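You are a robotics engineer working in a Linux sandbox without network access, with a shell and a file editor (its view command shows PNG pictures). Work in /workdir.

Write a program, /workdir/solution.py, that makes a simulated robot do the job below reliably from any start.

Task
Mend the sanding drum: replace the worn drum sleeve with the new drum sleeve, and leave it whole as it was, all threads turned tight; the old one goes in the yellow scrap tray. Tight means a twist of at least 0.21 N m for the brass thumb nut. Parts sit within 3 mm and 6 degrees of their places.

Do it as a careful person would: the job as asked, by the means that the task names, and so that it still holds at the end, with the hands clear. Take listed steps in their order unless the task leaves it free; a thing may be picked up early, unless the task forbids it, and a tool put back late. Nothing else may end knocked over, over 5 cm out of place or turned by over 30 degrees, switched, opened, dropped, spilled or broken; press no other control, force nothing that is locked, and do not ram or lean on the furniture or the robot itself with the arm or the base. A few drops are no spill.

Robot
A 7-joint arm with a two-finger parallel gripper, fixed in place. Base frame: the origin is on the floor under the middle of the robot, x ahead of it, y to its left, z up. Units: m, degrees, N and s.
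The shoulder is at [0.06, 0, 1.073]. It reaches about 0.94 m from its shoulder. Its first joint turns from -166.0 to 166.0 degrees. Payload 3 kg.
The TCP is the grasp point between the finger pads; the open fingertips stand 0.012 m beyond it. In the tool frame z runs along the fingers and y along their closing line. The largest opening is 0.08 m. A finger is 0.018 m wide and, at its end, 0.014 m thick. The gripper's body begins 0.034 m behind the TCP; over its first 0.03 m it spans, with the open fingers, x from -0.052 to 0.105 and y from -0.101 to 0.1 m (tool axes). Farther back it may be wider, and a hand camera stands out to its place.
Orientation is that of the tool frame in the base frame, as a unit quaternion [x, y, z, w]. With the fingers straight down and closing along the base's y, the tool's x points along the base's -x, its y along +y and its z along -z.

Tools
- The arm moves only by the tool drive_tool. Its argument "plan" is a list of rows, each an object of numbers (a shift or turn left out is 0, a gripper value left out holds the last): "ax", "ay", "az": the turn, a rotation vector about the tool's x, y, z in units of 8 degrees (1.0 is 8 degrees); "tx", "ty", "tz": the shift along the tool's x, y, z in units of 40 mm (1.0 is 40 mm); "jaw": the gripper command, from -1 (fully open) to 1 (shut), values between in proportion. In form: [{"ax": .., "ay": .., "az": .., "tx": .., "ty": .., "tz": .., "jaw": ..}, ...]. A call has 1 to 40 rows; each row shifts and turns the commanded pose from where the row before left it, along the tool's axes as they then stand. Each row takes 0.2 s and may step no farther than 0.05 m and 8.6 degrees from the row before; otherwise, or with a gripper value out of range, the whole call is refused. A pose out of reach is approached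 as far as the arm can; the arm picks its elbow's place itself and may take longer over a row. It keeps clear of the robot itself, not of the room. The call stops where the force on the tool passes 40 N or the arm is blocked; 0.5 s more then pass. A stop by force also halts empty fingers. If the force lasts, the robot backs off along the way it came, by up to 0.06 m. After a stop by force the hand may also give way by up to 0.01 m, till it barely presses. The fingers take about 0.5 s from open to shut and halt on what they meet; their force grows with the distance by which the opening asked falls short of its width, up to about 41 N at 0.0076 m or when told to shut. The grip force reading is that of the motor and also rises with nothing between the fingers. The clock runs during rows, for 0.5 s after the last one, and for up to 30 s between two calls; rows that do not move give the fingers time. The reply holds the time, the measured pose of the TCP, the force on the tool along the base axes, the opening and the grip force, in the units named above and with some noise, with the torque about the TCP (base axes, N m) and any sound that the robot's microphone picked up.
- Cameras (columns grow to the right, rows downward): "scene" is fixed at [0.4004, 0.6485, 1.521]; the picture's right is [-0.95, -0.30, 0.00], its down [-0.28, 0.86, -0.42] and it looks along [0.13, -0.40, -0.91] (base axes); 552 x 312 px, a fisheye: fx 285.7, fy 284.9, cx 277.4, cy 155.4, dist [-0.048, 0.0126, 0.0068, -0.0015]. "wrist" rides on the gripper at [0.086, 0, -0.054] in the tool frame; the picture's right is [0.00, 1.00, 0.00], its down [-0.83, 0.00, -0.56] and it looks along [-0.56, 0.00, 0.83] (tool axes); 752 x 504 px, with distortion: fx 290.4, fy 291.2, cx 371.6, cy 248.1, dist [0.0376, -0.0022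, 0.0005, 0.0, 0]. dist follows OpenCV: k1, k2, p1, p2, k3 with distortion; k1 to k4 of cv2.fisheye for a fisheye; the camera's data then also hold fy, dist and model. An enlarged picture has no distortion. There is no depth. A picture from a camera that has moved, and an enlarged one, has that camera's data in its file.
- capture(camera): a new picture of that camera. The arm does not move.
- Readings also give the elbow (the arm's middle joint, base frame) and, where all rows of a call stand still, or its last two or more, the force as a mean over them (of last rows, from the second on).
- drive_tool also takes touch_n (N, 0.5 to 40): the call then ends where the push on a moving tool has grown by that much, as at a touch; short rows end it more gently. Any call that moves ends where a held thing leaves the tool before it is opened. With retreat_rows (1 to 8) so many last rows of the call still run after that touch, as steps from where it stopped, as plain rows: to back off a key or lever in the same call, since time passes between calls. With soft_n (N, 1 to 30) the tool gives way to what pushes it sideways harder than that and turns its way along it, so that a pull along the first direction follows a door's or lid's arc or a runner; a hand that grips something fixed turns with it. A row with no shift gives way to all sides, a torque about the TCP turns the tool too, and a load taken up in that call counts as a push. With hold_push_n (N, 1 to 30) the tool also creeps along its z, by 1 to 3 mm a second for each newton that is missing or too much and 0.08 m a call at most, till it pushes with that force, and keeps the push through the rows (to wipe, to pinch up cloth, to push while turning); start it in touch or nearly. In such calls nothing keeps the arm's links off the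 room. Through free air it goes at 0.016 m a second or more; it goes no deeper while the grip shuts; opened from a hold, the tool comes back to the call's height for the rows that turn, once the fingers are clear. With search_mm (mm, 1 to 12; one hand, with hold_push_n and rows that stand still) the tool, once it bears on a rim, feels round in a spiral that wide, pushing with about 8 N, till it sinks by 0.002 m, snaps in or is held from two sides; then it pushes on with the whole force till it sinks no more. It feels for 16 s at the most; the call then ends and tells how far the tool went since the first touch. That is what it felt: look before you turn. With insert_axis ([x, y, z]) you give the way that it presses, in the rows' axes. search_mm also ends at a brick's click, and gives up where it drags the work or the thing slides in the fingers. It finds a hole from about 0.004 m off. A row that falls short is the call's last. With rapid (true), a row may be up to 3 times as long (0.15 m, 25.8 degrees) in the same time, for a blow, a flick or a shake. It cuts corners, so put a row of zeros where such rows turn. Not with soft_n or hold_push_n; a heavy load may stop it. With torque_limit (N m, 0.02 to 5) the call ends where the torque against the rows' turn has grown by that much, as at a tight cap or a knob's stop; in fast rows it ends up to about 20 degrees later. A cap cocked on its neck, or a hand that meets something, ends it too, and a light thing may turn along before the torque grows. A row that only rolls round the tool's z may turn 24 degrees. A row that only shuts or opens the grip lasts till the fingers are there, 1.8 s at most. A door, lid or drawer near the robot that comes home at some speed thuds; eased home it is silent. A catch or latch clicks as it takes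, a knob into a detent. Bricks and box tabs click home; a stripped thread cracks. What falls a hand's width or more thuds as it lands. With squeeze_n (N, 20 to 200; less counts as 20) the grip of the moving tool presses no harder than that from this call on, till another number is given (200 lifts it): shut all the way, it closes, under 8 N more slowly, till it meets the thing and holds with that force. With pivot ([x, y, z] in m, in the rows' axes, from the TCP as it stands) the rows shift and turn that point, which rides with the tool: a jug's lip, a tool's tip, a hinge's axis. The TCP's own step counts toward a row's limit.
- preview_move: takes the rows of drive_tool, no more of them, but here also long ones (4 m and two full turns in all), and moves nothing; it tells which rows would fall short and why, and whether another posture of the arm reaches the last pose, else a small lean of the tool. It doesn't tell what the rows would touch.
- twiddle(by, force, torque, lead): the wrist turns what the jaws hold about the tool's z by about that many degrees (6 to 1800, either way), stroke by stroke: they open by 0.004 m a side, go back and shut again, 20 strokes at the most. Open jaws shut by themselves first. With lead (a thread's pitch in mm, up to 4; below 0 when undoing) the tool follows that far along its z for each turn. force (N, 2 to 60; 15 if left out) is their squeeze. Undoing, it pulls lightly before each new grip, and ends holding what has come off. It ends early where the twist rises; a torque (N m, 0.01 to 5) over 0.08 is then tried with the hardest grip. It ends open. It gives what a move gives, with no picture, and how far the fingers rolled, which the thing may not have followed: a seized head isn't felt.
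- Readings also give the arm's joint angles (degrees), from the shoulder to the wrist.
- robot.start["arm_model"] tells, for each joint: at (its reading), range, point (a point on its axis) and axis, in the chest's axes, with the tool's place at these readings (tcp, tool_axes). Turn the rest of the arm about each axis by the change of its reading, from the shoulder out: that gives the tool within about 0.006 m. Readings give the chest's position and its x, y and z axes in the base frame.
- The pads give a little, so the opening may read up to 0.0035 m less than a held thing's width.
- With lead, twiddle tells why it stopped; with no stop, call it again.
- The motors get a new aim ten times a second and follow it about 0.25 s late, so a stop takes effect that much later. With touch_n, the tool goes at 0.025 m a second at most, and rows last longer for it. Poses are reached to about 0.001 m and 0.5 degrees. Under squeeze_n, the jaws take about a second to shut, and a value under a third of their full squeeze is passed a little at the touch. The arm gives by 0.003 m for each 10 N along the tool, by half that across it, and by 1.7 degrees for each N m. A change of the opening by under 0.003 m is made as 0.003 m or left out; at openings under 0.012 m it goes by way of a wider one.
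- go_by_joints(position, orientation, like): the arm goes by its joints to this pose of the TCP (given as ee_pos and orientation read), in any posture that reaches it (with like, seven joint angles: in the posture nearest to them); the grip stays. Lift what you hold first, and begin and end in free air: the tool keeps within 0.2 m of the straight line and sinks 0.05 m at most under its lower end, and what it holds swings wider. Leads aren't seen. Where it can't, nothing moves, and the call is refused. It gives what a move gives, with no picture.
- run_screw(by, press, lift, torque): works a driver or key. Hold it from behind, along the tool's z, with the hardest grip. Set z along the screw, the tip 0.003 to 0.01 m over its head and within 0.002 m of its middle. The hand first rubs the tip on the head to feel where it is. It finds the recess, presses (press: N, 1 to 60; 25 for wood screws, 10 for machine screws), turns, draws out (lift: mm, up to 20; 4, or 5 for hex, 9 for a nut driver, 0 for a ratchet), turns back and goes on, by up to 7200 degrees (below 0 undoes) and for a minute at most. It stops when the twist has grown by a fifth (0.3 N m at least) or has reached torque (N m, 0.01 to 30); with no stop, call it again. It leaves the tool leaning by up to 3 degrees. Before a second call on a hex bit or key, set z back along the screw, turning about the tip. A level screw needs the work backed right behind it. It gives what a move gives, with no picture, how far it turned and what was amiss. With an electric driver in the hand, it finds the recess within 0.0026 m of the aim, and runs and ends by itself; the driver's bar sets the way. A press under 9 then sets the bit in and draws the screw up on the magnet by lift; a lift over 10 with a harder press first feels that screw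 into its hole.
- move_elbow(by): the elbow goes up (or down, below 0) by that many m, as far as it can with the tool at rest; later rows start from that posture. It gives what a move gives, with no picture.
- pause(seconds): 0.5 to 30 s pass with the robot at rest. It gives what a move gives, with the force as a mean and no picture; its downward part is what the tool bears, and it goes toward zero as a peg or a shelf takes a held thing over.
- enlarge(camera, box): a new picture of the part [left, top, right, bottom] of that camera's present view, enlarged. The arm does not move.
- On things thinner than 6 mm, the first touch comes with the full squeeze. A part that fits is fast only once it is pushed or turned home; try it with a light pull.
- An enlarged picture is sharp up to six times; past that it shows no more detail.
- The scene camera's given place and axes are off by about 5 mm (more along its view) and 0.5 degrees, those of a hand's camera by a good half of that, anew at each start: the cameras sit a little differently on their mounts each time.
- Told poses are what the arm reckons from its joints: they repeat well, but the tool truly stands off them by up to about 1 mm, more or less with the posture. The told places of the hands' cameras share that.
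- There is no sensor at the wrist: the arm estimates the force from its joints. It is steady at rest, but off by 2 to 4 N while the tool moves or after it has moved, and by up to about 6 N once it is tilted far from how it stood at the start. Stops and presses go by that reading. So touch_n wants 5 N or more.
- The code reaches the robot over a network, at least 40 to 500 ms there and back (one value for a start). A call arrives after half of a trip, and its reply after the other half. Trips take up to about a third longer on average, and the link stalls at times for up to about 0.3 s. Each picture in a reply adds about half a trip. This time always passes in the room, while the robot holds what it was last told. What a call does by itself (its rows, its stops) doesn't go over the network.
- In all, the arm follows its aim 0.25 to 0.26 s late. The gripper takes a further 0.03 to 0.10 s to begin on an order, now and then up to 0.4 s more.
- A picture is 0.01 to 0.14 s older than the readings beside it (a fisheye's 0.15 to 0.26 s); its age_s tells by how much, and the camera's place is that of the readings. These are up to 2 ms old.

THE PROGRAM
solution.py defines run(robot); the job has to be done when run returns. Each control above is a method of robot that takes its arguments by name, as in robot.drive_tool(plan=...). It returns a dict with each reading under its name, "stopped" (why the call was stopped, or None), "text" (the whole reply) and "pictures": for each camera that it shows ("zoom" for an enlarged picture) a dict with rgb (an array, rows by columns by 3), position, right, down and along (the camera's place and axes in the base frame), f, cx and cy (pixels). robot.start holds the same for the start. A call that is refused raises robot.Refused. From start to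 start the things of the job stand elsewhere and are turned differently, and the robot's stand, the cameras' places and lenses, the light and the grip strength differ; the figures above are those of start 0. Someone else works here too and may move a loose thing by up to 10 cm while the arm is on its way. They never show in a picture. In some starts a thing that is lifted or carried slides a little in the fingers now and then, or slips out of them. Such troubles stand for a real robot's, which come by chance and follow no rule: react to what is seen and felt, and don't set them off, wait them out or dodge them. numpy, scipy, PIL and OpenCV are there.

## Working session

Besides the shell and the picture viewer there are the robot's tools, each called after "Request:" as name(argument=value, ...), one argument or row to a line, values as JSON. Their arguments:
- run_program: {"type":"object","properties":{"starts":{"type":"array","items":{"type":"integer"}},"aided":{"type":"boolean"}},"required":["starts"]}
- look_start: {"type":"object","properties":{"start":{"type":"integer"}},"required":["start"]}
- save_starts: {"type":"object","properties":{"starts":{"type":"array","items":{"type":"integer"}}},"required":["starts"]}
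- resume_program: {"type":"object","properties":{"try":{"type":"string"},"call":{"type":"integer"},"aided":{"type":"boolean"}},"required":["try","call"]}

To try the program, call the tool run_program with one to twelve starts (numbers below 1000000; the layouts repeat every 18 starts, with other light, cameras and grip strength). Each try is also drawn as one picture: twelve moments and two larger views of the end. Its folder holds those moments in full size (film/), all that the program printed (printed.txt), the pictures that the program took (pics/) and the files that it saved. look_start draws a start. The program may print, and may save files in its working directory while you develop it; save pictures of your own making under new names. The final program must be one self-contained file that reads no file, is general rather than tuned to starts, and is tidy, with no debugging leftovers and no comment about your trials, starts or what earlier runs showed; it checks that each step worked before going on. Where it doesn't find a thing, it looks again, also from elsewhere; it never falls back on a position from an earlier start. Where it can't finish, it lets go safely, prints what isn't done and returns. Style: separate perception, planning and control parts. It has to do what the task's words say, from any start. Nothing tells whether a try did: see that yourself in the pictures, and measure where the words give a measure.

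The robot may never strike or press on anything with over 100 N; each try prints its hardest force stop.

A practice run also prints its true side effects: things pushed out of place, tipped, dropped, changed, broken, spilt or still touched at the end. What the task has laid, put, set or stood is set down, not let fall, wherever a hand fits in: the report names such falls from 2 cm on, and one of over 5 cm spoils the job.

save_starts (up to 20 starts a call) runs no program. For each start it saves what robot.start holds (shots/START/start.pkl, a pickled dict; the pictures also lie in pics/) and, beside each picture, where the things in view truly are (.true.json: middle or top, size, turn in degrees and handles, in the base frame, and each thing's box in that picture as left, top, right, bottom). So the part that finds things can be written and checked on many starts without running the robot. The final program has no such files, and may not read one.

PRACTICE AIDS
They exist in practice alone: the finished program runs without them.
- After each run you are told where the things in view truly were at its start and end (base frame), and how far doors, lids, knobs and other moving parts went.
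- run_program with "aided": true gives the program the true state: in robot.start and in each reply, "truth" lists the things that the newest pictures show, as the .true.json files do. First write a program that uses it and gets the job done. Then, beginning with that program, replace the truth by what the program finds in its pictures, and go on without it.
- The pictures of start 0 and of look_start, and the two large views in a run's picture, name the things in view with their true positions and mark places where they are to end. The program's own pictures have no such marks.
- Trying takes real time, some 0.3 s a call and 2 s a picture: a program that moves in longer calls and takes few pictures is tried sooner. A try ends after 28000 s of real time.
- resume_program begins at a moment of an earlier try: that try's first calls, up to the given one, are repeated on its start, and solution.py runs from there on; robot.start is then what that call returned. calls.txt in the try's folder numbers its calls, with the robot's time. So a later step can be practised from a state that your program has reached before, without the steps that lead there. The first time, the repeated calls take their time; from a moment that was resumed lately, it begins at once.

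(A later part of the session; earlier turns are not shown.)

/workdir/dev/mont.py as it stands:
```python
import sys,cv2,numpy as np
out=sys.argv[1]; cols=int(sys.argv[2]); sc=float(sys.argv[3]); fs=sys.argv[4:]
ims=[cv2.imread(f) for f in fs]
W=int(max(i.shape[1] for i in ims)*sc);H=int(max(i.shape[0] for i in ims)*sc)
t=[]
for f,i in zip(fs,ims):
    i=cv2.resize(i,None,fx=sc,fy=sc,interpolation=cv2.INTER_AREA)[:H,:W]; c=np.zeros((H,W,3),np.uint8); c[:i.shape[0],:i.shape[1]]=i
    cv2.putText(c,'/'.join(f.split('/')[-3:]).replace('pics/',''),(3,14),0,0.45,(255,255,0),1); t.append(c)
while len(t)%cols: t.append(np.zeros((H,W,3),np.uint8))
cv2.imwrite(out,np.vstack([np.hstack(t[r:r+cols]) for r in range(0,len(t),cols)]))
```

```bash
cd /workdir && grep -n "> park nut" runs/014_start1/log.txt; cut -c1-200 runs/014_start1/log.txt | awk '/> park nut/{p=1} p' | head -215
```

```text
218:[ 127   171.1] > park nut
[ 127   171.1] > park nut
[ 127   171.1] > take nut
[ 127   171.1] > free_spot 
[ 127   171.1] > set_down  62.76
[ 128   174.9]   drive n=16   -> [0.2999 0.4685 0.7745] yaw 62.4 lean 0.3 F[0.4 -0.4 -0.9] Tz -0.10 w 0.0326 g 38 j7 3  
[ 128   174.9] > check_grasp 
[ 129   174.9]   enlarge pic#23 [273, 271, 488, 422]
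[ 129   174.9]     fit NUT [0.3000 0.4668 0.7598] yaw -238.3 tilt 0.2 q 0.81 err_mm [-0.0 -1.2 -0.2] true yaw 17.0 tilt 0 (0.3s)
[ 130   176.3]   drive n=2   -> [0.2994 0.4689 0.7629] yaw 62.8 lean 0.1 F[0.3 0.0 -0.8] Tz 0.00 w 0.0326 g 38 j7 3  
[ 131   178.3]   drive n=11 {'touch_n': 5}  -> [0.2996 0.4690 0.7549] yaw 62.7 lean 0.1 F[0.8 -1.0 1.0] Tz -0.05 w 0.0326 g 38 j7 3 STOP stopped in row 7: the force on the tool changed by as much as w
[ 132   179.5]   drive n=7 {'touch_n': 5}  -> [0.2995 0.4690 0.7549] yaw 62.7 lean 0.1 F[1.0 -0.9 0.9] Tz -0.04 w 0.0326 g 38 j7 3 STOP stopped in row 3: the force on the tool changed by as much as wa
[ 132   179.5] > release 
[ 133   180.5]   drive n=1  jaw=-0.30 -> [0.2995 0.4690 0.7549] yaw 62.7 lean 0.1 F[1.1 -0.5 0.3] Tz -0.05 w 0.0515 g 0 j7 3  
[ 133   180.5] > back_off nut
[ 134   181.7]   drive n=3   -> [0.2997 0.4685 0.7887] yaw 62.7 lean 0.1 F[0.9 -0.3 -0.8] Tz -0.11 w 0.0515 g 0 j7 3  
[ 135   181.7]   enlarge pic#24 [272, 206, 487, 350]
[ 135   181.7]     fit NUT [0.2997 0.4676 0.7400] yaw -237.9 tilt 0.1 q 0.83 err_mm [0.7 -1.4 0.0] true yaw 17.0 tilt 0 (0.3s)
[ 135   181.7] > park washer
[ 135   181.7] > take washer
[ 136   183.1]   drive n=1  jaw=-0.88 -> [0.2997 0.4686 0.7885] yaw 62.7 lean 0.1 F[0.9 -0.3 -0.8] Tz -0.11 w 0.0754 g 0 j7 3  
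[ 137   185.8]   drive n=10   -> [0.4292 0.5939 0.9088] yaw 58.2 lean 0.3 F[0.4 0.7 0.4] Tz 0.06 w 0.0754 g 0 j7 2  
[ 138   185.8]   enlarge pic#25 [274, 182, 489, 355]
[ 138   185.8]     fit WASHER [0.4285 0.5938 0.8625] yaw 44.7 tilt 0.0 q 0.91 err_mm [0.5 -1.2 -0.5] true yaw -45.0 tilt 0 (0.2s)
[ 139   187.4]   drive n=3   -> [0.4290 0.5938 0.9083] yaw 58.2 lean 0.3 F[0.5 0.8 0.4] Tz 0.06 w 0.0754 g 0 j7 2  
[ 140   189.2]   drive n=6 {'touch_n': 6}  -> [0.4291 0.5936 0.8801] yaw 58.2 lean 0.3 F[0.6 -0.3 0.7] Tz 0.11 w 0.0754 g 0 j7 1  
[ 141   190.0]   drive n=1   -> [0.4294 0.5935 0.8759] yaw 58.2 lean 0.3 F[0.5 -0.3 1.3] Tz 0.09 w 0.0754 g 0 j7 1  
[ 142   190.8]   drive n=1   -> [0.4282 0.5931 0.8761] yaw 58.2 lean 0.3 F[0.5 -0.4 0.9] Tz 0.08 w 0.0754 g 0 j7 1  
[ 143   191.6]   drive n=1   -> [0.4288 0.5938 0.8760] yaw 58.2 lean 0.4 F[1.2 -0.6 0.7] Tz -0.02 w 0.0754 g 0 j7 1  
[ 144   193.1]   drive n=1 {'squeeze_n': 200} jaw=1.00 -> [0.4277 0.5938 0.8762] yaw 58.3 lean 0.4 F[-2.2 -0.6 0.7] Tz 0.03 w 0.0518 g 38 j7 1  
[ 144   193.1] > lift washer
[ 145   195.1]   drive n=7 {'touch_n': 8}  -> [0.4286 0.5937 0.9069] yaw 58.3 lean 0.4 F[0.0 1.6 -1.5] Tz -0.08 w 0.0518 g 38 j7 1  
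[ 145   195.1] > free_spot 
[ 145   195.1] > set_down  46.19
[ 146   199.4]   drive n=18   -> [0.4057 0.3620 0.7722] yaw 46.1 lean 0.8 F[0.0 0.4 -0.1] Tz -0.16 w 0.0518 g 38 j7 -2  
[ 146   199.4] > check_grasp 
[ 147   199.4]   enlarge pic#26 [254, 242, 505, 420]
[ 147   199.4]     fit WASHER [0.4073 0.3627 0.7594] yaw 32.4 tilt 0.3 q 0.92 err_mm [0.3 -1.3 0.4] true yaw -63.0 tilt 0 (0.2s)
[ 148   200.7]   drive n=2   -> [0.4046 0.3602 0.7594] yaw 46.1 lean 0.8 F[0.6 0.3 0.4] Tz 0.11 w 0.0518 g 38 j7 -2  
[ 149   202.4]   drive n=11 {'touch_n': 5}  -> [0.4046 0.3610 0.7531] yaw 46.1 lean 0.8 F[0.3 0.1 0.3] Tz -0.01 w 0.0518 g 38 j7 -2 STOP stopped in row 6: the force on the tool changed by as much as w
[ 150   203.5]   drive n=7 {'touch_n': 5}  -> [0.4046 0.3610 0.7531] yaw 46.1 lean 0.8 F[0.3 0.2 0.4] Tz -0.01 w 0.0518 g 38 j7 -2 STOP stopped in row 2: the force on the tool changed by as much as wa
[ 150   203.5] > release 
[ 151   204.5]   drive n=1  jaw=-0.88 -> [0.4047 0.3610 0.7531] yaw 46.1 lean 0.8 F[0.4 0.5 -0.3] Tz -0.03 w 0.0749 g 0 j7 -2  
[ 151   204.5] > back_off washer
[ 152   205.7]   drive n=3   -> [0.4037 0.3607 0.7888] yaw 46.1 lean 0.8 F[0.7 -0.7 -1.5] Tz -0.14 w 0.0749 g 0 j7 -1  
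[ 153   205.7]   enlarge pic#27 [269, 185, 484, 352]
[ 153   205.7]     fit WASHER [0.4065 0.3615 0.7400] yaw 32.4 tilt 0.4 q 0.98 err_mm [0.5 -1.5 -0.0] true yaw -63.0 tilt 0 (0.2s)
[ 153   205.7] > scrap 
[ 153   205.7] > plan_drop_off 
[ 153   205.7] > take worn sleeve 5
[ 154   209.0]   drive n=11   -> [0.4285 0.5937 0.9085] yaw 58.2 lean 5.2 F[0.1 -0.1 1.0] Tz -0.13 w 0.0749 g 0 j7 1  
[ 155   209.0]   enlarge pic#28 [272, 114, 487, 327]
[ 155   209.0]     fit SLEEVE [0.4283 0.5934 0.7882] yaw 44.7 tilt 0.0 q 0.91 err_mm [0.3 -1.6 0.2] true yaw -45.0 tilt 0 (0.2s)
[ 156   210.6]   drive n=3   -> [0.4289 0.5925 0.9085] yaw 58.2 lean 5.2 F[0.0 -0.3 0.5] Tz -0.10 w 0.0749 g 0 j7 1  
[ 157   213.2]   drive n=10 {'touch_n': 6}  -> [0.4280 0.5924 0.8616] yaw 58.2 lean 5.2 F[0.1 -0.1 0.9] Tz 0.19 w 0.0749 g 0 j7 2  
[ 158   214.0]   drive n=1   -> [0.4283 0.5925 0.8587] yaw 58.2 lean 5.2 F[0.4 0.7 0.4] Tz 0.08 w 0.0749 g 0 j7 2  
[ 159   214.8]   drive n=1   -> [0.4282 0.5934 0.8572] yaw 58.2 lean 4.8 F[0.1 0.2 0.7] Tz -0.02 w 0.0749 g 0 j7 2  
[ 160   216.4]   drive n=1 {'squeeze_n': 20} jaw=1.00 -> [0.4275 0.5937 0.8574] yaw 58.2 lean 4.9 F[0.3 2.2 0.8] Tz -0.11 w 0.0527 g 20 j7 2  
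[ 160   216.4] > lift worn sleeve
[ 161   221.4]   drive n=22 {'touch_n': 8}  -> [0.4282 0.5927 0.9631] yaw 58.4 lean 4.9 F[0.4 0.5 -1.2] Tz -0.16 w 0.0527 g 19 j7 1  
[ 162   224.2]   drive n=11   -> [0.2738 0.7540 0.9804] yaw 74.6 lean 5.0 F[0.9 -0.1 0.9] Tz -0.02 w 0.0527 g 20 j7 3  
[ 163   224.2]   capture pic#29 
[ 163   224.2]     fit TRAY [0.2755 0.7476 0.7559] yaw -225.2 tilt 0.0 q 0.94 err_mm [-0.5 -1.4 -1.1] true yaw -45.0 tilt 0 (0.1s)
[ 163   224.2] > check_grasp 
[ 164   224.2]   enlarge pic#30 [242, 161, 518, 437]
[ 164   224.2]     fit SLEEVE [0.2745 0.7553 0.9112] yaw 60.9 tilt 0.6 q 0.68 err_mm [0.5 -0.7 1.2] true yaw -28.0 tilt 1 (0.2s)
[ 164   224.2]     fit SLEEVE None q 0.00 (0.4s)
[ 164   224.2]     fit SLEEVE None q 0.00 (0.4s)
[ 164   224.2]     fit SLEEVE None q 0.00 (0.4s)
[ 164   224.2]     fit SLEEVE None q 0.00 (0.3s)
[ 164   224.2]     fit SLEEVE None q 0.00 (0.4s)
[ 164   224.2]     fit SLEEVE None q 0.00 (0.3s)
[ 164   224.2] > set_down  74.15
[ 165   229.5]   drive n=8   -> [0.2734 0.7451 0.8487] yaw 74.4 lean 5.2 F[-0.1 0.5 -0.4] Tz -0.08 w 0.0527 g 19 j7 3  
[ 165   229.5] > check_grasp 
[ 166   229.5]   enlarge pic#31 [244, 165, 516, 440]
[ 166   229.5]     fit SLEEVE [0.2745 0.7461 0.7797] yaw 60.8 tilt 0.1 q 0.64 err_mm [0.5 -0.9 0.7] true yaw -28.0 tilt 1 (0.1s)
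[ 166   229.5]     fit SLEEVE None q 0.00 (0.4s)
[ 166   229.5]     fit SLEEVE None q 0.00 (0.3s)
[ 166   229.5]     fit SLEEVE None q 0.00 (0.4s)
[ 166   229.5]     fit SLEEVE None q 0.00 (0.4s)
[ 166   229.5]     fit SLEEVE None q 0.00 (0.4s)
[ 166   229.5]     fit SLEEVE None q 0.00 (0.4s)
[ 167   233.1]   drive n=2   -> [0.2736 0.7452 0.8375] yaw 74.4 lean 5.2 F[-0.1 0.1 1.4] Tz 0.12 w 0.0527 g 19 j7 3  
[ 168   235.2]   drive n=11 {'touch_n': 5}  -> [0.2737 0.7458 0.8301] yaw 74.4 lean 5.2 F[0.7 -0.7 0.7] Tz 0.00 w 0.0527 g 19 j7 3 STOP stopped in row 8: the force on the tool changed by as much as wa
[ 169   236.5]   drive n=7 {'touch_n': 5}  -> [0.2738 0.7456 0.8300] yaw 74.4 lean 5.2 F[0.4 -0.4 0.5] Tz -0.04 w 0.0527 g 20 j7 3 STOP stopped in row 3: the force on the tool changed by as much as wa
[ 169   236.5] > release 
[ 170   237.6]   drive n=1  jaw=-0.85 -> [0.2738 0.7456 0.8299] yaw 74.4 lean 5.2 F[0.3 -0.3 0.1] Tz -0.03 w 0.0738 g 0 j7 3  
[ 170   237.6] > back_off worn sleeve
[ 171   238.9]   drive n=3   -> [0.2738 0.7451 0.8670] yaw 74.5 lean 5.2 F[-0.1 -1.1 -0.6] Tz -0.13 w 0.0738 g 0 j7 3  
[ 172   238.9]   enlarge pic#32 [268, 127, 489, 356]
[ 172   238.9]     fit SLEEVE [0.2745 0.7455 0.7612] yaw 60.9 tilt 0.2 q 0.96 err_mm [0.5 -1.5 0.2] true yaw -28.0 tilt 0 (0.3s)
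[ 172   238.9] > fit_on new sleeve
[ 172   238.9] > take new sleeve
[ 173   243.4]   drive n=16   -> [0.6188 0.4366 0.8662] yaw 37.9 lean 0.0 F[1.3 0.6 -0.4] Tz -0.12 w 0.0738 g 0 j7 -1  
[ 174   243.4]   enlarge pic#33 [274, 140, 489, 356]
[ 174   243.4]     fit SLEEVE [0.6166 0.4384 0.7572] yaw 0.0 tilt 0.0 q 0.96 err_mm [-0.4 -1.6 0.2] true yaw -17.0 tilt 0 (0.3s)
[ 175   245.1]   drive n=3   -> [0.6160 0.4361 0.8687] yaw 37.9 lean 0.0 F[2.0 0.8 -0.6] Tz -0.24 w 0.0738 g 0 j7 -1  
[ 176   247.3]   drive n=8 {'touch_n': 6}  -> [0.6150 0.4367 0.8308] yaw 37.9 lean 0.0 F[1.0 0.4 0.7] Tz -0.05 w 0.0738 g 0 j7 -1  
[ 177   248.1]   drive n=1   -> [0.6151 0.4367 0.8262] yaw 37.9 lean 0.0 F[1.1 0.8 0.7] Tz -0.05 w 0.0738 g 0 j7 -1  
[ 178   248.9]   drive n=1   -> [0.6158 0.4376 0.8260] yaw 37.9 lean 0.0 F[1.0 0.5 0.6] Tz -0.09 w 0.0738 g 0 j7 -1  
[ 179   249.8]   drive n=1   -> [0.6168 0.4390 0.8259] yaw 38.4 lean 0.0 F[0.4 0.5 0.2] Tz -0.04 w 0.0738 g 0 j7 -2  
[ 180   250.6]   drive n=1   -> [0.6169 0.4377 0.8260] yaw 38.4 lean 0.0 F[0.4 0.8 0.0] Tz -0.11 w 0.0738 g 0 j7 -2  
[ 181   251.4]   drive n=1   -> [0.6169 0.4388 0.8273] yaw 38.4 lean 0.0 F[0.4 0.5 0.2] Tz -0.10 w 0.0738 g 0 j7 -2  
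[ 182   253.0]   drive n=1 {'squeeze_n': 20} jaw=1.00 -> [0.6170 0.4387 0.8268] yaw 38.0 lean 0.0 F[1.0 0.6 0.5] Tz -0.04 w 0.0524 g 18 j7 -1  
[ 182   253.0] > lift new sleeve
[ 183   254.5]   drive n=4 {'touch_n': 8}  -> [0.6170 0.4386 0.8417] yaw 38.0 lean 0.0 F[1.0 0.3 -0.7] Tz -0.12 w 0.0524 g 18 j7 -1  
[ 183   254.5] > lower_on 0.031 58.18
[ 183   254.5] > line_up 58.18
[ 184   258.5]   drive n=17   -> [0.4290 0.5955 0.9861] yaw 58.2 lean 0.1 F[1.1 1.0 -0.6] Tz -0.06 w 0.0524 g 18 j7 2  
[ 185   258.5]   enlarge pic#34 [268, 53, 498, 438]
[ 185   258.5]     fit SLEEVE [0.4297 0.5953 0.9160] yaw 20.1 tilt 0.1 q 0.87 err_mm [0.7 -0.7 -0.0] true yaw 4.0 tilt 0 (0.1s)
[ 185   258.5]     fit DRUM [0.4279 0.5939 0.7568] yaw 44.7 tilt 0.0 q 0.89 err_mm [-0.1 -1.1 -0.2] true yaw -45.0 tilt 0 (0.1s)
[ 186   260.5]   drive n=5   -> [0.4274 0.5948 0.9388] yaw 58.2 lean 0.1 F[0.3 1.1 0.2] Tz 0.03 w 0.0524 g 18 j7 2  
[ 186   260.5] > check_grasp 
[ 187   260.5]   enlarge pic#35 [245, 172, 516, 445]
[ 187   260.5]     fit SLEEVE [0.4283 0.5948 0.8685] yaw 20.1 tilt 0.2 q 0.83 err_mm [0.3 -0.2 -0.5] true yaw 4.0 tilt 0 (0.1s)
[ 188   261.6]   drive n=1   -> [0.4274 0.5949 0.9362] yaw 58.2 lean 0.1 F[0.1 0.7 0.5] Tz 0.07 w 0.0524 g 18 j7 2  
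[ 189   262.4]   drive n=1   -> [0.4276 0.5936 0.9357] yaw 58.2 lean 0.7 F[0.4 1.5 0.2] Tz 0.00 w 0.0524 g 18 j7 2  
[ 190   263.2]   drive n=1   -> [0.4265 0.5934 0.9356] yaw 58.2 lean 0.6 F[1.0 1.2 0.8] Tz -0.07 w 0.0524 g 18 j7 2  
[ 191   264.0]   drive n=1   -> [0.4270 0.5937 0.9348] yaw 58.2 lean 0.2 F[0.8 0.4 0.3] Tz -0.05 w 0.0524 g 18 j7 2  
[ 192   264.8]   drive n=1   -> [0.4273 0.5939 0.9359] yaw 58.2 lean 0.6 F[1.1 0.4 0.1] Tz 0.03 w 0.0524 g 18 j7 1  
[ 193   269.4]   drive n=28 {'touch_n': 6}  -> [0.4275 0.5940 0.8846] yaw 58.2 lean 0.5 F[1.2 0.9 -0.7] Tz -0.01 w 0.0527 g 20 j7 2 STOP stopped in row 20: the force on the tool changed by as much as 
[ 194   270.4]   drive n=11 {'touch_n': 6}  -> [0.4275 0.5939 0.8846] yaw 58.2 lean 0.5 F[1.0 0.7 -0.8] Tz 0.03 w 0.0527 g 20 j7 2 STOP stopped in row 2: the force on the tool changed by as much as wa
[ 194   270.4] > check_grasp 
[ 195   270.4]   enlarge pic#36 [246, 173, 516, 446]
[ 195   270.4]     fit SLEEVE [0.4285 0.5947 0.8149] yaw 20.1 tilt 0.3 q 0.65 err_mm [0.5 -0.3 0.9] true yaw 6.0 tilt 1 (0.1s)
[ 195   270.4]     fit SLEEVE None q 0.00 (0.4s)
[ 195   270.4]     fit SLEEVE [0.4285 0.5951 0.8153] yaw 20.1 tilt 2.7 q 0.65 err_mm [0.5 0.1 1.3] true yaw 6.0 tilt 1 (0.3s)
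[ 195   270.4]     fit SLEEVE None q 0.00 (0.4s)
[ 195   270.4]     fit SLEEVE None q 0.00 (0.3s)
[ 195   270.4]     fit SLEEVE None q 0.00 (0.3s)
[ 195   270.4]     fit SLEEVE None q 0.00 (0.2s)
[ 196   275.0]   drive n=9   -> [0.4264 0.5924 0.9660] yaw 58.1 lean 1.1 F[0.0 0.2 -1.0] Tz -0.16 w 0.0527 g 20 j7 1  
[ 196   275.0] > line_up 58.18
[ 197   276.2]   drive n=3   -> [0.4263 0.5925 0.9858] yaw 58.1 lean 1.1 F[0.2 0.5 0.5] Tz -0.05 w 0.0527 g 19 j7 1  
[ 198   276.2]   enlarge pic#37 [269, 62, 495, 441]
[ 198   276.2]     fit SLEEVE None q 0.00 (0.1s)
[ 198   276.2]     fit SLEEVE None q 0.00 (0.1s)
[ 198   276.2]     fit SLEEVE [0.4273 0.5940 0.9165] yaw 20.1 tilt 3.1 q 0.68 err_mm [0.3 0.0 1.5] true yaw 7.0 tilt 2 (0.1s)
[ 198   276.2]     fit SLEEVE None q 0.00 (0.1s)
[ 198   276.2]     fit SLEEVE None q 0.00 (0.1s)
[ 198   276.2]     fit SLEEVE None q 0.00 (0.1s)
[ 198   276.2]     fit SLEEVE None q 0.00 (0.1s)
[ 198   276.2]     fit DRUM [0.4280 0.5937 0.7568] yaw 44.7 tilt 0.0 q 0.90 err_mm [-0.0 -1.3 -0.2] true yaw -45.0 tilt 0 (0.1s)
[ 199   278.5]   drive n=3   -> [0.4275 0.5947 0.9857] yaw 58.2 lean 4.0 F[0.5 0.0 0.4] Tz -0.04 w 0.0527 g 20 j7 2  
[ 200   278.5]   enlarge pic#38 [265, 77, 495, 443]
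[ 200   278.5]     fit SLEEVE [0.4269 0.5923 0.9161] yaw 20.1 tilt 1.7 q 0.86 err_mm [-1.1 -1.7 1.1] true yaw 7.0 tilt 2 (0.1s)
[ 200   278.5]     fit DRUM [0.4279 0.5938 0.7568] yaw 44.8 tilt 0.0 q 0.91 err_mm [-0.1 -1.2 -0.2] true yaw -45.0 tilt 0 (0.0s)
[ 201   280.4]   drive n=5   -> [0.4264 0.5935 0.9394] yaw 58.2 lean 2.2 F[0.5 0.6 0.8] Tz 0.06 w 0.0527 g 19 j7 2  
[ 201   280.4] > check_grasp 
[ 202   280.4]   enlarge pic#39 [245, 176, 516, 450]
[ 202   280.4]     fit SLEEVE [0.4267 0.5930 0.8694] yaw 20.1 tilt 0.2 q 0.90 err_mm [-0.3 -1.0 0.4] true yaw 7.0 tilt 0 (0.1s)
[ 203   281.5]   drive n=1   -> [0.4262 0.5935 0.9357] yaw 58.2 lean 2.2 F[0.6 0.5 0.9] Tz 0.07 w 0.0527 g 20 j7 2  
[ 204   282.3]   drive n=1   -> [0.4272 0.5938 0.9349] yaw 58.1 lean 2.5 F[1.1 1.0 0.8] Tz -0.02 w 0.0527 g 20 j7 2  
[ 205   286.8]   drive n=28 {'touch_n': 6}  -> [0.4271 0.5939 0.8850] yaw 58.1 lean 2.5 F[1.1 1.7 -0.6] Tz -0.08 w 0.0527 g 20 j7 2 STOP stopped in row 20: the force on the tool changed by as much as 
[ 206   288.3]   drive n=11 {'touch_n': 6}  -> [0.4273 0.5942 0.8783] yaw 58.1 lean 2.3 F[1.1 0.4 0.6] Tz -0.02 w 0.0527 g 20 j7 2 STOP stopped in row 4: the force on the tool changed by as much as wa
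[ 207   290.9]   drive n=9 {'touch_n': 6}  -> [0.4270 0.5945 0.8582] yaw 58.0 lean 2.2 F[2.5 2.3 0.8] Tz -0.03 w 0.0527 g 20 j7 2 STOP stopped in row 9: the force on the tool changed by as much as was
[ 208   292.1]   drive n=2 {'touch_n': 6}  -> [0.4270 0.5945 0.8581] yaw 58.1 lean 2.1 F[1.5 3.7 0.3] Tz 0.06 w 0.0527 g 20 j7 2 STOP stopped in row 2: the force on the tool changed by as much as was 
[ 208   292.1] > check_grasp 
[ 209   292.1]   enlarge pic#40 [245, 176, 516, 451]
[ 209   292.1]     fit SLEEVE [0.4279 0.5946 0.7884] yaw 20.1 tilt 0.8 q 0.92 err_mm [-0.1 -0.4 0.4] true yaw 7.0 tilt 1 (0.1s)
[ 209   292.1] > release 
[ 210   293.4]   drive n=1  jaw=-0.85 -> [0.4265 0.5935 0.8581] yaw 58.2 lean 2.5 F[0.1 1.4 0.0] Tz 0.01 w 0.0738 g 0 j7 2  
[ 210   293.4] > back_off new sleeve
[ 211   294.8]   drive n=4   -> [0.4262 0.5938 0.9173] yaw 58.2 lean 2.5 F[0.5 0.5 0.1] Tz -0.12 w 0.0738 g 0 j7 2  
[ 211   294.8] > seated new sleeve
[ 212   296.0]   drive n=3   -> [0.4276 0.5932 0.9314] yaw 58.3 lean 0.7 F[0.4 1.0 0.6] Tz 0.02 w 0.0738 g 0 j7 2  
[ 213   296.0]   enlarge pic#41 [278, 62, 493, 294]
[ 213   296.0]     fit DRUM [0.4288 0.5949 0.7568] yaw 44.7 tilt 0.0 q 0.93 err_mm [0.8 -0.1 -0.2] true yaw -45.0 tilt 0 (0.1s)
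[ 213   296.0]     fit SLEEVE [0.4282 0.5943 0.7885] yaw 44.7 tilt 0.1 q 0.99 err_mm [0.2 -0.7 0.5] true yaw 7.0 tilt 0 (0.0s)
[ 213   296.0] < seated = False
[ 213   296.0] < fit_on raised Trouble: the new sleeve does not sit in its place
[ 213   296.0] > let_go 
[ 214   297.3]   drive n=1  jaw=-1.00 -> [0.4275 0.5933 0.9314] yaw 58.3 lean 0.7 F[0.5 1.0 0.7] Tz 0.01 w 0.0797 g 0 j7 2  
[ 215   298.1]   drive n=1   -> [0.4275 0.5932 0.9314] yaw 58.3 lean 0.7 F[0.5 1.0 0.6] Tz 0.02 w 0.0797 g 0 j7 2  
[ 215   298.1] > fit_on new sleeve
[ 215   298.1] > take new sleeve
[ 216   299.1]   drive n=1  jaw=-0.85 -> [0.4275 0.5933 0.9314] yaw 58.3 lean 0.7 F[0.4 1.0 0.7] Tz 0.02 w 0.0738 g 0 j7 2  
[ 217   300.4]   drive n=3   -> [0.4289 0.5963 0.9003] yaw 58.3 lean 0.7 F[0.0 0.3 0.5] Tz -0.07 w 0.0738 g 0 j7 2  
[ 218   300.4]   enlarge pic#42 [272, 139, 487, 354]
[ 218   300.4]     fit SLEEVE [0.4286 0.5949 0.7878] yaw 20.0 tilt 0.8 q 0.70 err_mm [0.6 -0.1 -0.2] true yaw 7.0 tilt 0 (0.2s)
[ 218   300.4] > search new sleeve
[ 218   300.4] > look_from_above 
[ 219   302.8]   drive n=7   -> [0.3555 0.4783 1.0480] yaw 58.3 lean 0.7 F[0.3 0.2 0.5] Tz -0.09 w 0.0738 g 0 j7 0  
[ 220   302.8]   capture pic#43 
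[ 220   302.8] > spot new sleeve 
[ 220   302.8]     fit SLEEVE [0.4285 0.5935 0.7886] yaw 0.0 tilt 0.0 q 0.78 err_mm [0.5 -1.5 0.6] true yaw 7.0 tilt 0 (0.1s)
[ 220   302.8]     fit SLEEVE [0.4285 0.5935 0.7886] yaw 0.0 tilt 0.0 q 0.78 err_mm [0.5 -1.5 0.6] true yaw 7.0 tilt 0 (0.0s)
[ 220   302.8]     fit SLEEVE [0.4285 0.5935 0.7886] yaw 0.0 tilt 0.0 q 0.78 err_mm [0.5 -1.5 0.6] true yaw 7.0 tilt 0 (0.0s)
[ 220   302.8]     fit SLEEVE [0.4285 0.5935 0.7886] yaw 0.0 tilt 0.0 q 0.78 err_mm [0.5 -1.5 0.6] true yaw 7.0 tilt 0 (0.0s)
[ 220   302.8]     fit SLEEVE None q 0.00 (0.0s)
[ 220   302.8]     fit SLEEVE None q 0.00 (0.0s)
[ 220   302.8]     fit SLEEVE None q 0.00 (0.0s)
[ 220   302.8]     fit SLEEVE None q 0.00 (0.0s)
[ 220   302.8] < spot = True
[ 221   305.9]   drive n=7   -> [0.4288 0.5927 0.8994] yaw 58.2 lean 0.8 F[0.7 1.0 -0.1] Tz -0.05 w 0.0738 g 0 j7 2  
[ 222   305.9]   enlarge pic#44 [274, 140, 489, 357]
[ 222   305.9]     fit SLEEVE [0.4279 0.5943 0.7881] yaw 0.0 tilt 0.0 q 0.94 err_mm [-0.1 -0.7 0.1] true yaw 7.0 tilt 0 (0.2s)
[ 223   307.6]   drive n=3   -> [0.4272 0.5937 0.8998] yaw 58.3 lean 0.7 F[1.6 0.2 -0.5] Tz -0.05 w 0.0738 g 0 j7 2  
[ 224   309.8]   drive n=8 {'touch_n': 6}  -> [0.4275 0.5936 0.8615] yaw 58.3 lean 0.7 F[1.2 0.4 0.2] Tz -0.03 w 0.0738 g 0 j7 3  
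[ 225   310.6]   drive n=1   -> [0.4276 0.5935 0.8571] yaw 58.3 lean 0.7 F[0.7 0.7 -0.1] Tz -0.03 w 0.0738 g 0 j7 3  
[ 226   311.4]   drive n=1   -> [0.4274 0.5933 0.8570] yaw 58.3 lean 0.1 F[0.9 0.6 -0.2] Tz -0.04 w 0.0738 g 0 j7 3  
[ 227   312.2]   drive n=1   -> [0.4277 0.5946 0.8570] yaw 58.3 lean 0.1 F[0.9 0.5 0.0] Tz -0.05 w 0.0738 g 0 j7 3  
[ 228   314.0]   drive n=1 {'squeeze_n': 20} jaw=1.00 -> [0.4279 0.5945 0.8567] yaw 58.3 lean 0.1 F[0.7 0.4 -0.1] Tz -0.01 w 0.0527 g 19 j7 3  
[ 228   314.0] > lift new sleeve
[ 229   319.0]   drive n=22 {'touch_n': 8}  -> [0.4276 0.5943 0.9626] yaw 58.3 lean 0.1 F[0.8 0.0 -0.6] Tz -0.04 w 0.0527 g 19 j7 2  
[ 229   319.0] > lower_on 0.031 58.19
[ 229   319.0] > line_up 58.19
[ 230   320.3]   drive n=3   -> [0.4284 0.5950 0.9844] yaw 58.3 lean 0.1 F[0.6 0.4 0.2] Tz -0.03 w 0.0527 g 19 j7 2  
[ 231   320.3]   enlarge pic#45 [267, 55, 498, 441]
[ 231   320.3]     fit SLEEVE [0.4288 0.5948 0.9157] yaw -0.1 tilt 0.2 q 0.88 err_mm [-0.2 -1.2 -0.3] true yaw 6.0 tilt 0 (0.1s)
[ 231   320.3]     fit DRUM [0.4280 0.5938 0.7568] yaw 44.7 tilt 0.0 q 0.89 err_mm [0.0 -1.2 -0.2] true yaw -45.0 tilt 0 (0.1s)
[ 232   322.2]   drive n=5   -> [0.4273 0.5934 0.9365] yaw 58.3 lean 0.1 F[0.5 0.2 1.1] Tz 0.05 w 0.0527 g 19 j7 3  
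[ 232   322.2] > check_grasp 
[ 233   322.2]   enlarge pic#46 [243, 173, 518, 450]
```

```bash
cd /workdir && for s in 0 1 3 4 8 12; do echo "== $s"; awk '/fit NUT/{t=$0} /squeeze_n.: 200/ && /w 0.03/{match(t,/yaw -?[0-9.]+ tilt/); a=substr(t,RSTART,RLENGTH); match(t,/true yaw -?[0-9.]+/); b=substr(t,RSTART,RLENGTH); match($0,/yaw -?[0-9.]+/); c=substr($0,RSTART,RLENGTH); match($0,/w 0.0[0-9]+ g [0-9]+/); print a, b, "tool", c, substr($0,RSTART,RLENGTH)}' runs/014_start$s/log.txt | sed -n '1p;2p;7p;$p'; done; cut -c1-200 runs/014_start12/log.txt | awk '/> scrap/{p=1} p' | grep -v "SLEEVE None" | head -90
```

```text
== 0
yaw 60.1 tilt true yaw -45.0 tool yaw 0.1 w 0.0325 g 41
yaw -119.9 tilt true yaw 135.0 tool yaw -0.2 w 0.0325 g 41
yaw 60.9 tilt true yaw -44.0 tool yaw 0.6 w 0.0325 g 41
yaw 64.2 tilt true yaw -41.0 tool yaw 4.5 w 0.0325 g 41
== 1
yaw 60.5 tilt true yaw -45.0 tool yaw 0.3 w 0.0326 g 38
yaw -120.0 tilt true yaw 135.0 tool yaw -0.1 w 0.0326 g 38
yaw 61.0 tilt true yaw -44.0 tool yaw 1.3 w 0.0326 g 38
yaw 59.8 tilt true yaw -45.0 tool yaw -0.3 w 0.0326 g 38
== 3
yaw 59.9 tilt true yaw -45.0 tool yaw -0.1 w 0.0324 g 42
yaw -119.4 tilt true yaw 135.0 tool yaw 0.7 w 0.0324 g 42
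yaw 61.9 tilt true yaw -43.0 tool yaw 1.7 w 0.0324 g 41
yaw 63.6 tilt true yaw -42.0 tool yaw 3.6 w 0.0324 g 42
== 4
yaw 60.5 tilt true yaw -45.0 tool yaw 0.5 w 0.0325 g 42
yaw -119.1 tilt true yaw 135.0 tool yaw 0.7 w 0.0325 g 42
yaw 62.6 tilt true yaw -43.0 tool yaw 2.6 w 0.0325 g 42
yaw 63.1 tilt true yaw -42.0 tool yaw 3.1 w 0.0325 g 42
== 8
yaw -165.2 tilt true yaw -90.0 tool yaw -45.1 w 0.0325 g 41
yaw 14.9 tilt true yaw 90.0 tool yaw -45.2 w 0.0325 g 41
yaw -165.4 tilt true yaw -90.0 tool yaw -45.0 w 0.0325 g 41
yaw -166.9 tilt true yaw -92.0 tool yaw -47.1 w 0.0325 g 41
== 12
yaw 59.9 tilt true yaw -45.0 tool yaw 0.1 w 0.0328 g 32
yaw -119.7 tilt true yaw 135.0 tool yaw 0.2 w 0.0328 g 32
yaw 62.1 tilt true yaw -43.0 tool yaw 1.9 w 0.0328 g 32
yaw 69.4 tilt true yaw -36.0 tool yaw 9.2 w 0.0328 g 32
[ 152   223.1] > scrap 
[ 152   223.1] > plan_drop_off 
[ 152   223.1] > take worn sleeve 30
[ 153   226.5]   drive n=11   -> [0.4304 0.6703 0.9074] yaw 61.2 lean 29.8 F[-1.5 0.5 -0.3] Tz -0.02 w 0.0757 g 0 j7 8  
[ 154   226.5]   enlarge pic#31 [255, 10, 501, 290]
[ 154   226.5]     fit SLEEVE [0.4287 0.6693 0.7885] yaw 44.8 tilt 0.0 q 0.88 err_mm [0.7 0.3 0.5] true yaw -45.0 tilt 0 (0.3s)
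[ 155   228.3]   drive n=3   -> [0.4294 0.6698 0.9072] yaw 61.2 lean 29.8 F[-0.7 -0.5 -0.2] Tz 0.04 w 0.0757 g 0 j7 8  
[ 156   230.9]   drive n=10 {'touch_n': 6}  -> [0.4294 0.6690 0.8607] yaw 61.2 lean 29.8 F[-1.1 -0.5 0.5] Tz 0.05 w 0.0757 g 0 j7 9  
[ 157   231.8]   drive n=1   -> [0.4295 0.6691 0.8566] yaw 61.2 lean 29.8 F[0.4 -0.8 0.0] Tz 0.06 w 0.0757 g 0 j7 9  
[ 158   232.6]   drive n=1   -> [0.4283 0.6700 0.8567] yaw 61.2 lean 29.8 F[0.1 -0.4 -0.1] Tz -0.03 w 0.0757 g 0 j7 9  
[ 159   233.5]   drive n=1   -> [0.4289 0.6689 0.8572] yaw 60.9 lean 30.1 F[0.1 0.2 -0.7] Tz 0.08 w 0.0757 g 0 j7 10  
[ 160   235.1]   drive n=1 {'squeeze_n': 20} jaw=1.00 -> [0.4288 0.6693 0.8582] yaw 60.9 lean 30.1 F[0.2 -0.6 1.1] Tz 0.11 w 0.0534 g 19 j7 10  
[ 160   235.1] > lift worn sleeve
[ 161   240.2]   drive n=22 {'touch_n': 8}  -> [0.4283 0.6681 0.9639] yaw 60.9 lean 30.1 F[-0.6 -1.1 -1.4] Tz 0.10 w 0.0534 g 19 j7 8  
[ 162   243.2]   drive n=12   -> [0.2781 0.8419 0.9789] yaw 75.3 lean 30.1 F[-0.7 -1.3 0.6] Tz 0.04 w 0.0530 g 18 j7 6  
[ 163   243.2]   capture pic#32 
[ 163   243.2]     fit TRAY None q 0.00 (0.0s)
[ 163   243.2] > find_tray 
[ 163   243.2] > look_from_above 
[ 164   245.9]   drive n=9   -> [0.2393 0.6909 1.0483] yaw 75.0 lean 0.2 F[0.0 0.6 -1.2] Tz -0.06 w 0.0530 g 18 j7 5  
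[ 165   245.9]   capture pic#33 
[ 165   245.9]     fit TRAY None q 0.00 (0.0s)
[ 165   245.9] > look_from_above  0.08 0.25 125.5
[ 166   248.6]   drive n=9   -> [0.3062 0.7188 1.0078] yaw -234.9 lean 0.1 F[-0.1 0.2 -0.8] Tz 0.10 w 0.0530 g 17 j7 -47  
[ 167   248.6]   capture pic#34 
[ 167   248.6]     fit TRAY None q 0.00 (0.0s)
[ 167   248.6] > look_from_above  0.08 0.25 25.5
[ 168   252.5]   drive n=15   -> [0.1941 0.7481 1.0087] yaw 25.5 lean 0.3 F[0.3 -0.9 -0.8] Tz 0.04 w 0.0530 g 17 j7 56  
[ 169   252.5]   capture pic#35 
[ 169   252.5]     fit TRAY None q 0.00 (0.0s)
[ 169   252.5] > look_from_above 
[ 170   255.9]   drive n=13   -> [0.3617 0.5462 1.0476] yaw 60.8 lean 0.1 F[-0.2 -0.7 -0.7] Tz 0.07 w 0.0530 g 18 j7 2  
[ 171   255.9]   capture pic#36 
[ 171   255.9]     fit TRAY [0.2762 0.8307 0.7471] yaw -225.2 tilt 0.0 q 1.00 err_mm [0.2 10.7 -9.9] true yaw -45.0 tilt 0 (0.1s)
[ 171   255.9] > plan_drop_off 
[ 172   259.9]   drive n=15   -> [0.2794 0.8400 0.9781] yaw 75.5 lean 30.2 F[-1.4 0.2 0.9] Tz -0.07 w 0.0530 g 17 j7 4  
[ 173   259.9]   capture pic#37 
[ 173   259.9]     fit TRAY None q 0.00 (0.0s)
[ 173   259.9] > find_tray 
[ 173   259.9] > look_from_above 
[ 174   262.6]   drive n=9   -> [0.2413 0.6942 1.0483] yaw 75.5 lean 0.2 F[0.6 -0.7 -0.6] Tz -0.12 w 0.0530 g 18 j7 3  
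[ 175   262.6]   capture pic#38 
[ 175   262.6]     fit TRAY None q 0.00 (0.0s)
[ 175   262.6] > look_from_above  0.08 0.25 125.4
[ 176   265.2]   drive n=9   -> [0.3084 0.7211 1.0084] yaw -234.8 lean 0.3 F[-0.5 0.2 -0.1] Tz 0.02 w 0.0530 g 18 j7 -49  
[ 177   265.2]   capture pic#39 
[ 177   265.2]     fit TRAY None q 0.00 (0.0s)
[ 177   265.2] > look_from_above  0.08 0.25 25.41
[ 178   269.1]   drive n=15   -> [0.1964 0.7514 1.0081] yaw 25.5 lean 0.3 F[0.3 0.4 0.3] Tz 0.01 w 0.0530 g 18 j7 56  
[ 179   269.1]   capture pic#40 
[ 179   269.1]     fit TRAY None q 0.00 (0.0s)
[ 179   269.1] > look_from_above 
[ 180   272.6]   drive n=13   -> [0.3624 0.5461 1.0476] yaw 60.8 lean 0.3 F[-0.3 0.3 -0.3] Tz 0.16 w 0.0530 g 16 j7 1  
[ 181   272.6]   capture pic#41 
[ 181   272.6]     fit TRAY [0.2740 0.8264 0.7484] yaw -225.2 tilt 0.0 q 0.76 err_mm [-2.0 6.4 -8.6] true yaw -45.0 tilt 0 (0.1s)
[ 181   272.6] > plan_drop_off 
[ 182   276.5]   drive n=15   -> [0.2786 0.8406 0.9788] yaw 75.6 lean 30.3 F[-1.4 -0.8 -0.3] Tz 0.07 w 0.0530 g 17 j7 3  
[ 183   276.5]   capture pic#42 
[ 183   276.5]     fit TRAY None q 0.00 (0.0s)
[ 183   276.5] > find_tray 
[ 183   276.5] > look_from_above 
[ 184   279.3]   drive n=9   -> [0.2395 0.6897 1.0479] yaw 75.5 lean 0.2 F[-0.1 0.3 -1.5] Tz 0.10 w 0.0530 g 17 j7 2  
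[ 185   279.3]   capture pic#43 
[ 185   279.3]     fit TRAY None q 0.00 (0.0s)
[ 185   279.3] > look_from_above  0.08 0.25 125.5
[ 186   282.1]   drive n=9   -> [0.3081 0.7219 1.0077] yaw -234.9 lean 0.2 F[1.0 0.4 -0.4] Tz 0.09 w 0.0530 g 18 j7 -49  
[ 187   282.1]   capture pic#44 
[ 187   282.1]     fit TRAY None q 0.00 (0.0s)
[ 187   282.1] > look_from_above  0.08 0.25 25.48
[ 188   286.0]   drive n=15   -> [0.1953 0.7521 1.0075] yaw 25.7 lean 0.4 F[1.3 -0.3 -0.9] Tz 0.01 w 0.0530 g 17 j7 54  
[ 189   286.0]   capture pic#45 
[ 189   286.0]     fit TRAY None q 0.00 (0.0s)
[ 189   286.0] > look_from_above 
[ 190   289.4]   drive n=13   -> [0.3622 0.5454 1.0468] yaw 61.0 lean 0.1 F[0.3 1.0 0.1] Tz 0.02 w 0.0530 g 17 j7 0  
[ 191   289.4]   capture pic#46 
[ 191   289.4]     fit TRAY [0.2763 0.8308 0.7471] yaw -225.1 tilt 0.0 q 0.98 err_mm [0.3 10.8 -9.9] true yaw -45.0 tilt 0 (0.1s)
[ 191   289.4] > plan_drop_off 
[ 191   289.4] < scrap raised Trouble: the scrap tray is not to be found
[ 191   289.4] > let_go 
[ 191   289.4] > free_spot 
[ 192   292.1]   drive n=13   -> [0.3913 0.4753 1.0069] yaw 54.7 lean 19.4 F[-0.4 0.2 0.1] Tz 0.11 w 0.0117 g 0 j7 1 STOP stopped in row 5: the held thing left the tool; the commanded pose is now the 
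[ 193   293.4]   drive n=1  jaw=-1.00 -> [0.3913 0.4753 1.0069] yaw 54.7 lean 19.4 F[-0.4 0.3 0.1] Tz 0.11 w 0.0800 g 0 j7 1  
[ 194   294.2]   drive n=1   -> [0.3913 0.4753 1.0069] yaw 54.7 lean 19.4 F[-0.4 0.3 0.1] Tz 0.10 w 0.0800 g 0 j7 1  
[ 194   294.2] > scrap 
[ 194   294.2] > plan_drop_off 
[ 194   294.2] > take worn sleeve 30
[ 195   295.3]   drive n=1  jaw=-0.85 -> [0.3913 0.4753 1.0069] yaw 54.7 lean 19.4 F[-0.4 0.4 0.1] Tz 0.10 w 0.0741 g 0 j7 1  
[ 196   297.2]   drive n=6   -> [0.3913 0.4754 0.8995] yaw 55.0 lean 30.0 F[0.5 -1.7 0.4] Tz 0.07 w 0.0741 g 0 j7 -1  
[ 197   297.2]   enlarge pic#47 [251, 25, 504, 306]
[ 197   297.2] > search worn sleeve
```

```bash
cd /workdir && ls runs/014_start1/pics | head -8; ls runs/014_start1/pics | grep png | wc -l; python3 dev/mont.py work/m.png 3 0.6 $(ls runs/014_start1/pics/*.png | sed -n '6p;10p;32p;33p;38p;43p')
```

```text
000_scene.json
000_scene.png
000_wrist.json
000_wrist.png
002_wrist.json
002_wrist.png
004_zoom.json
004_zoom.png
67
```

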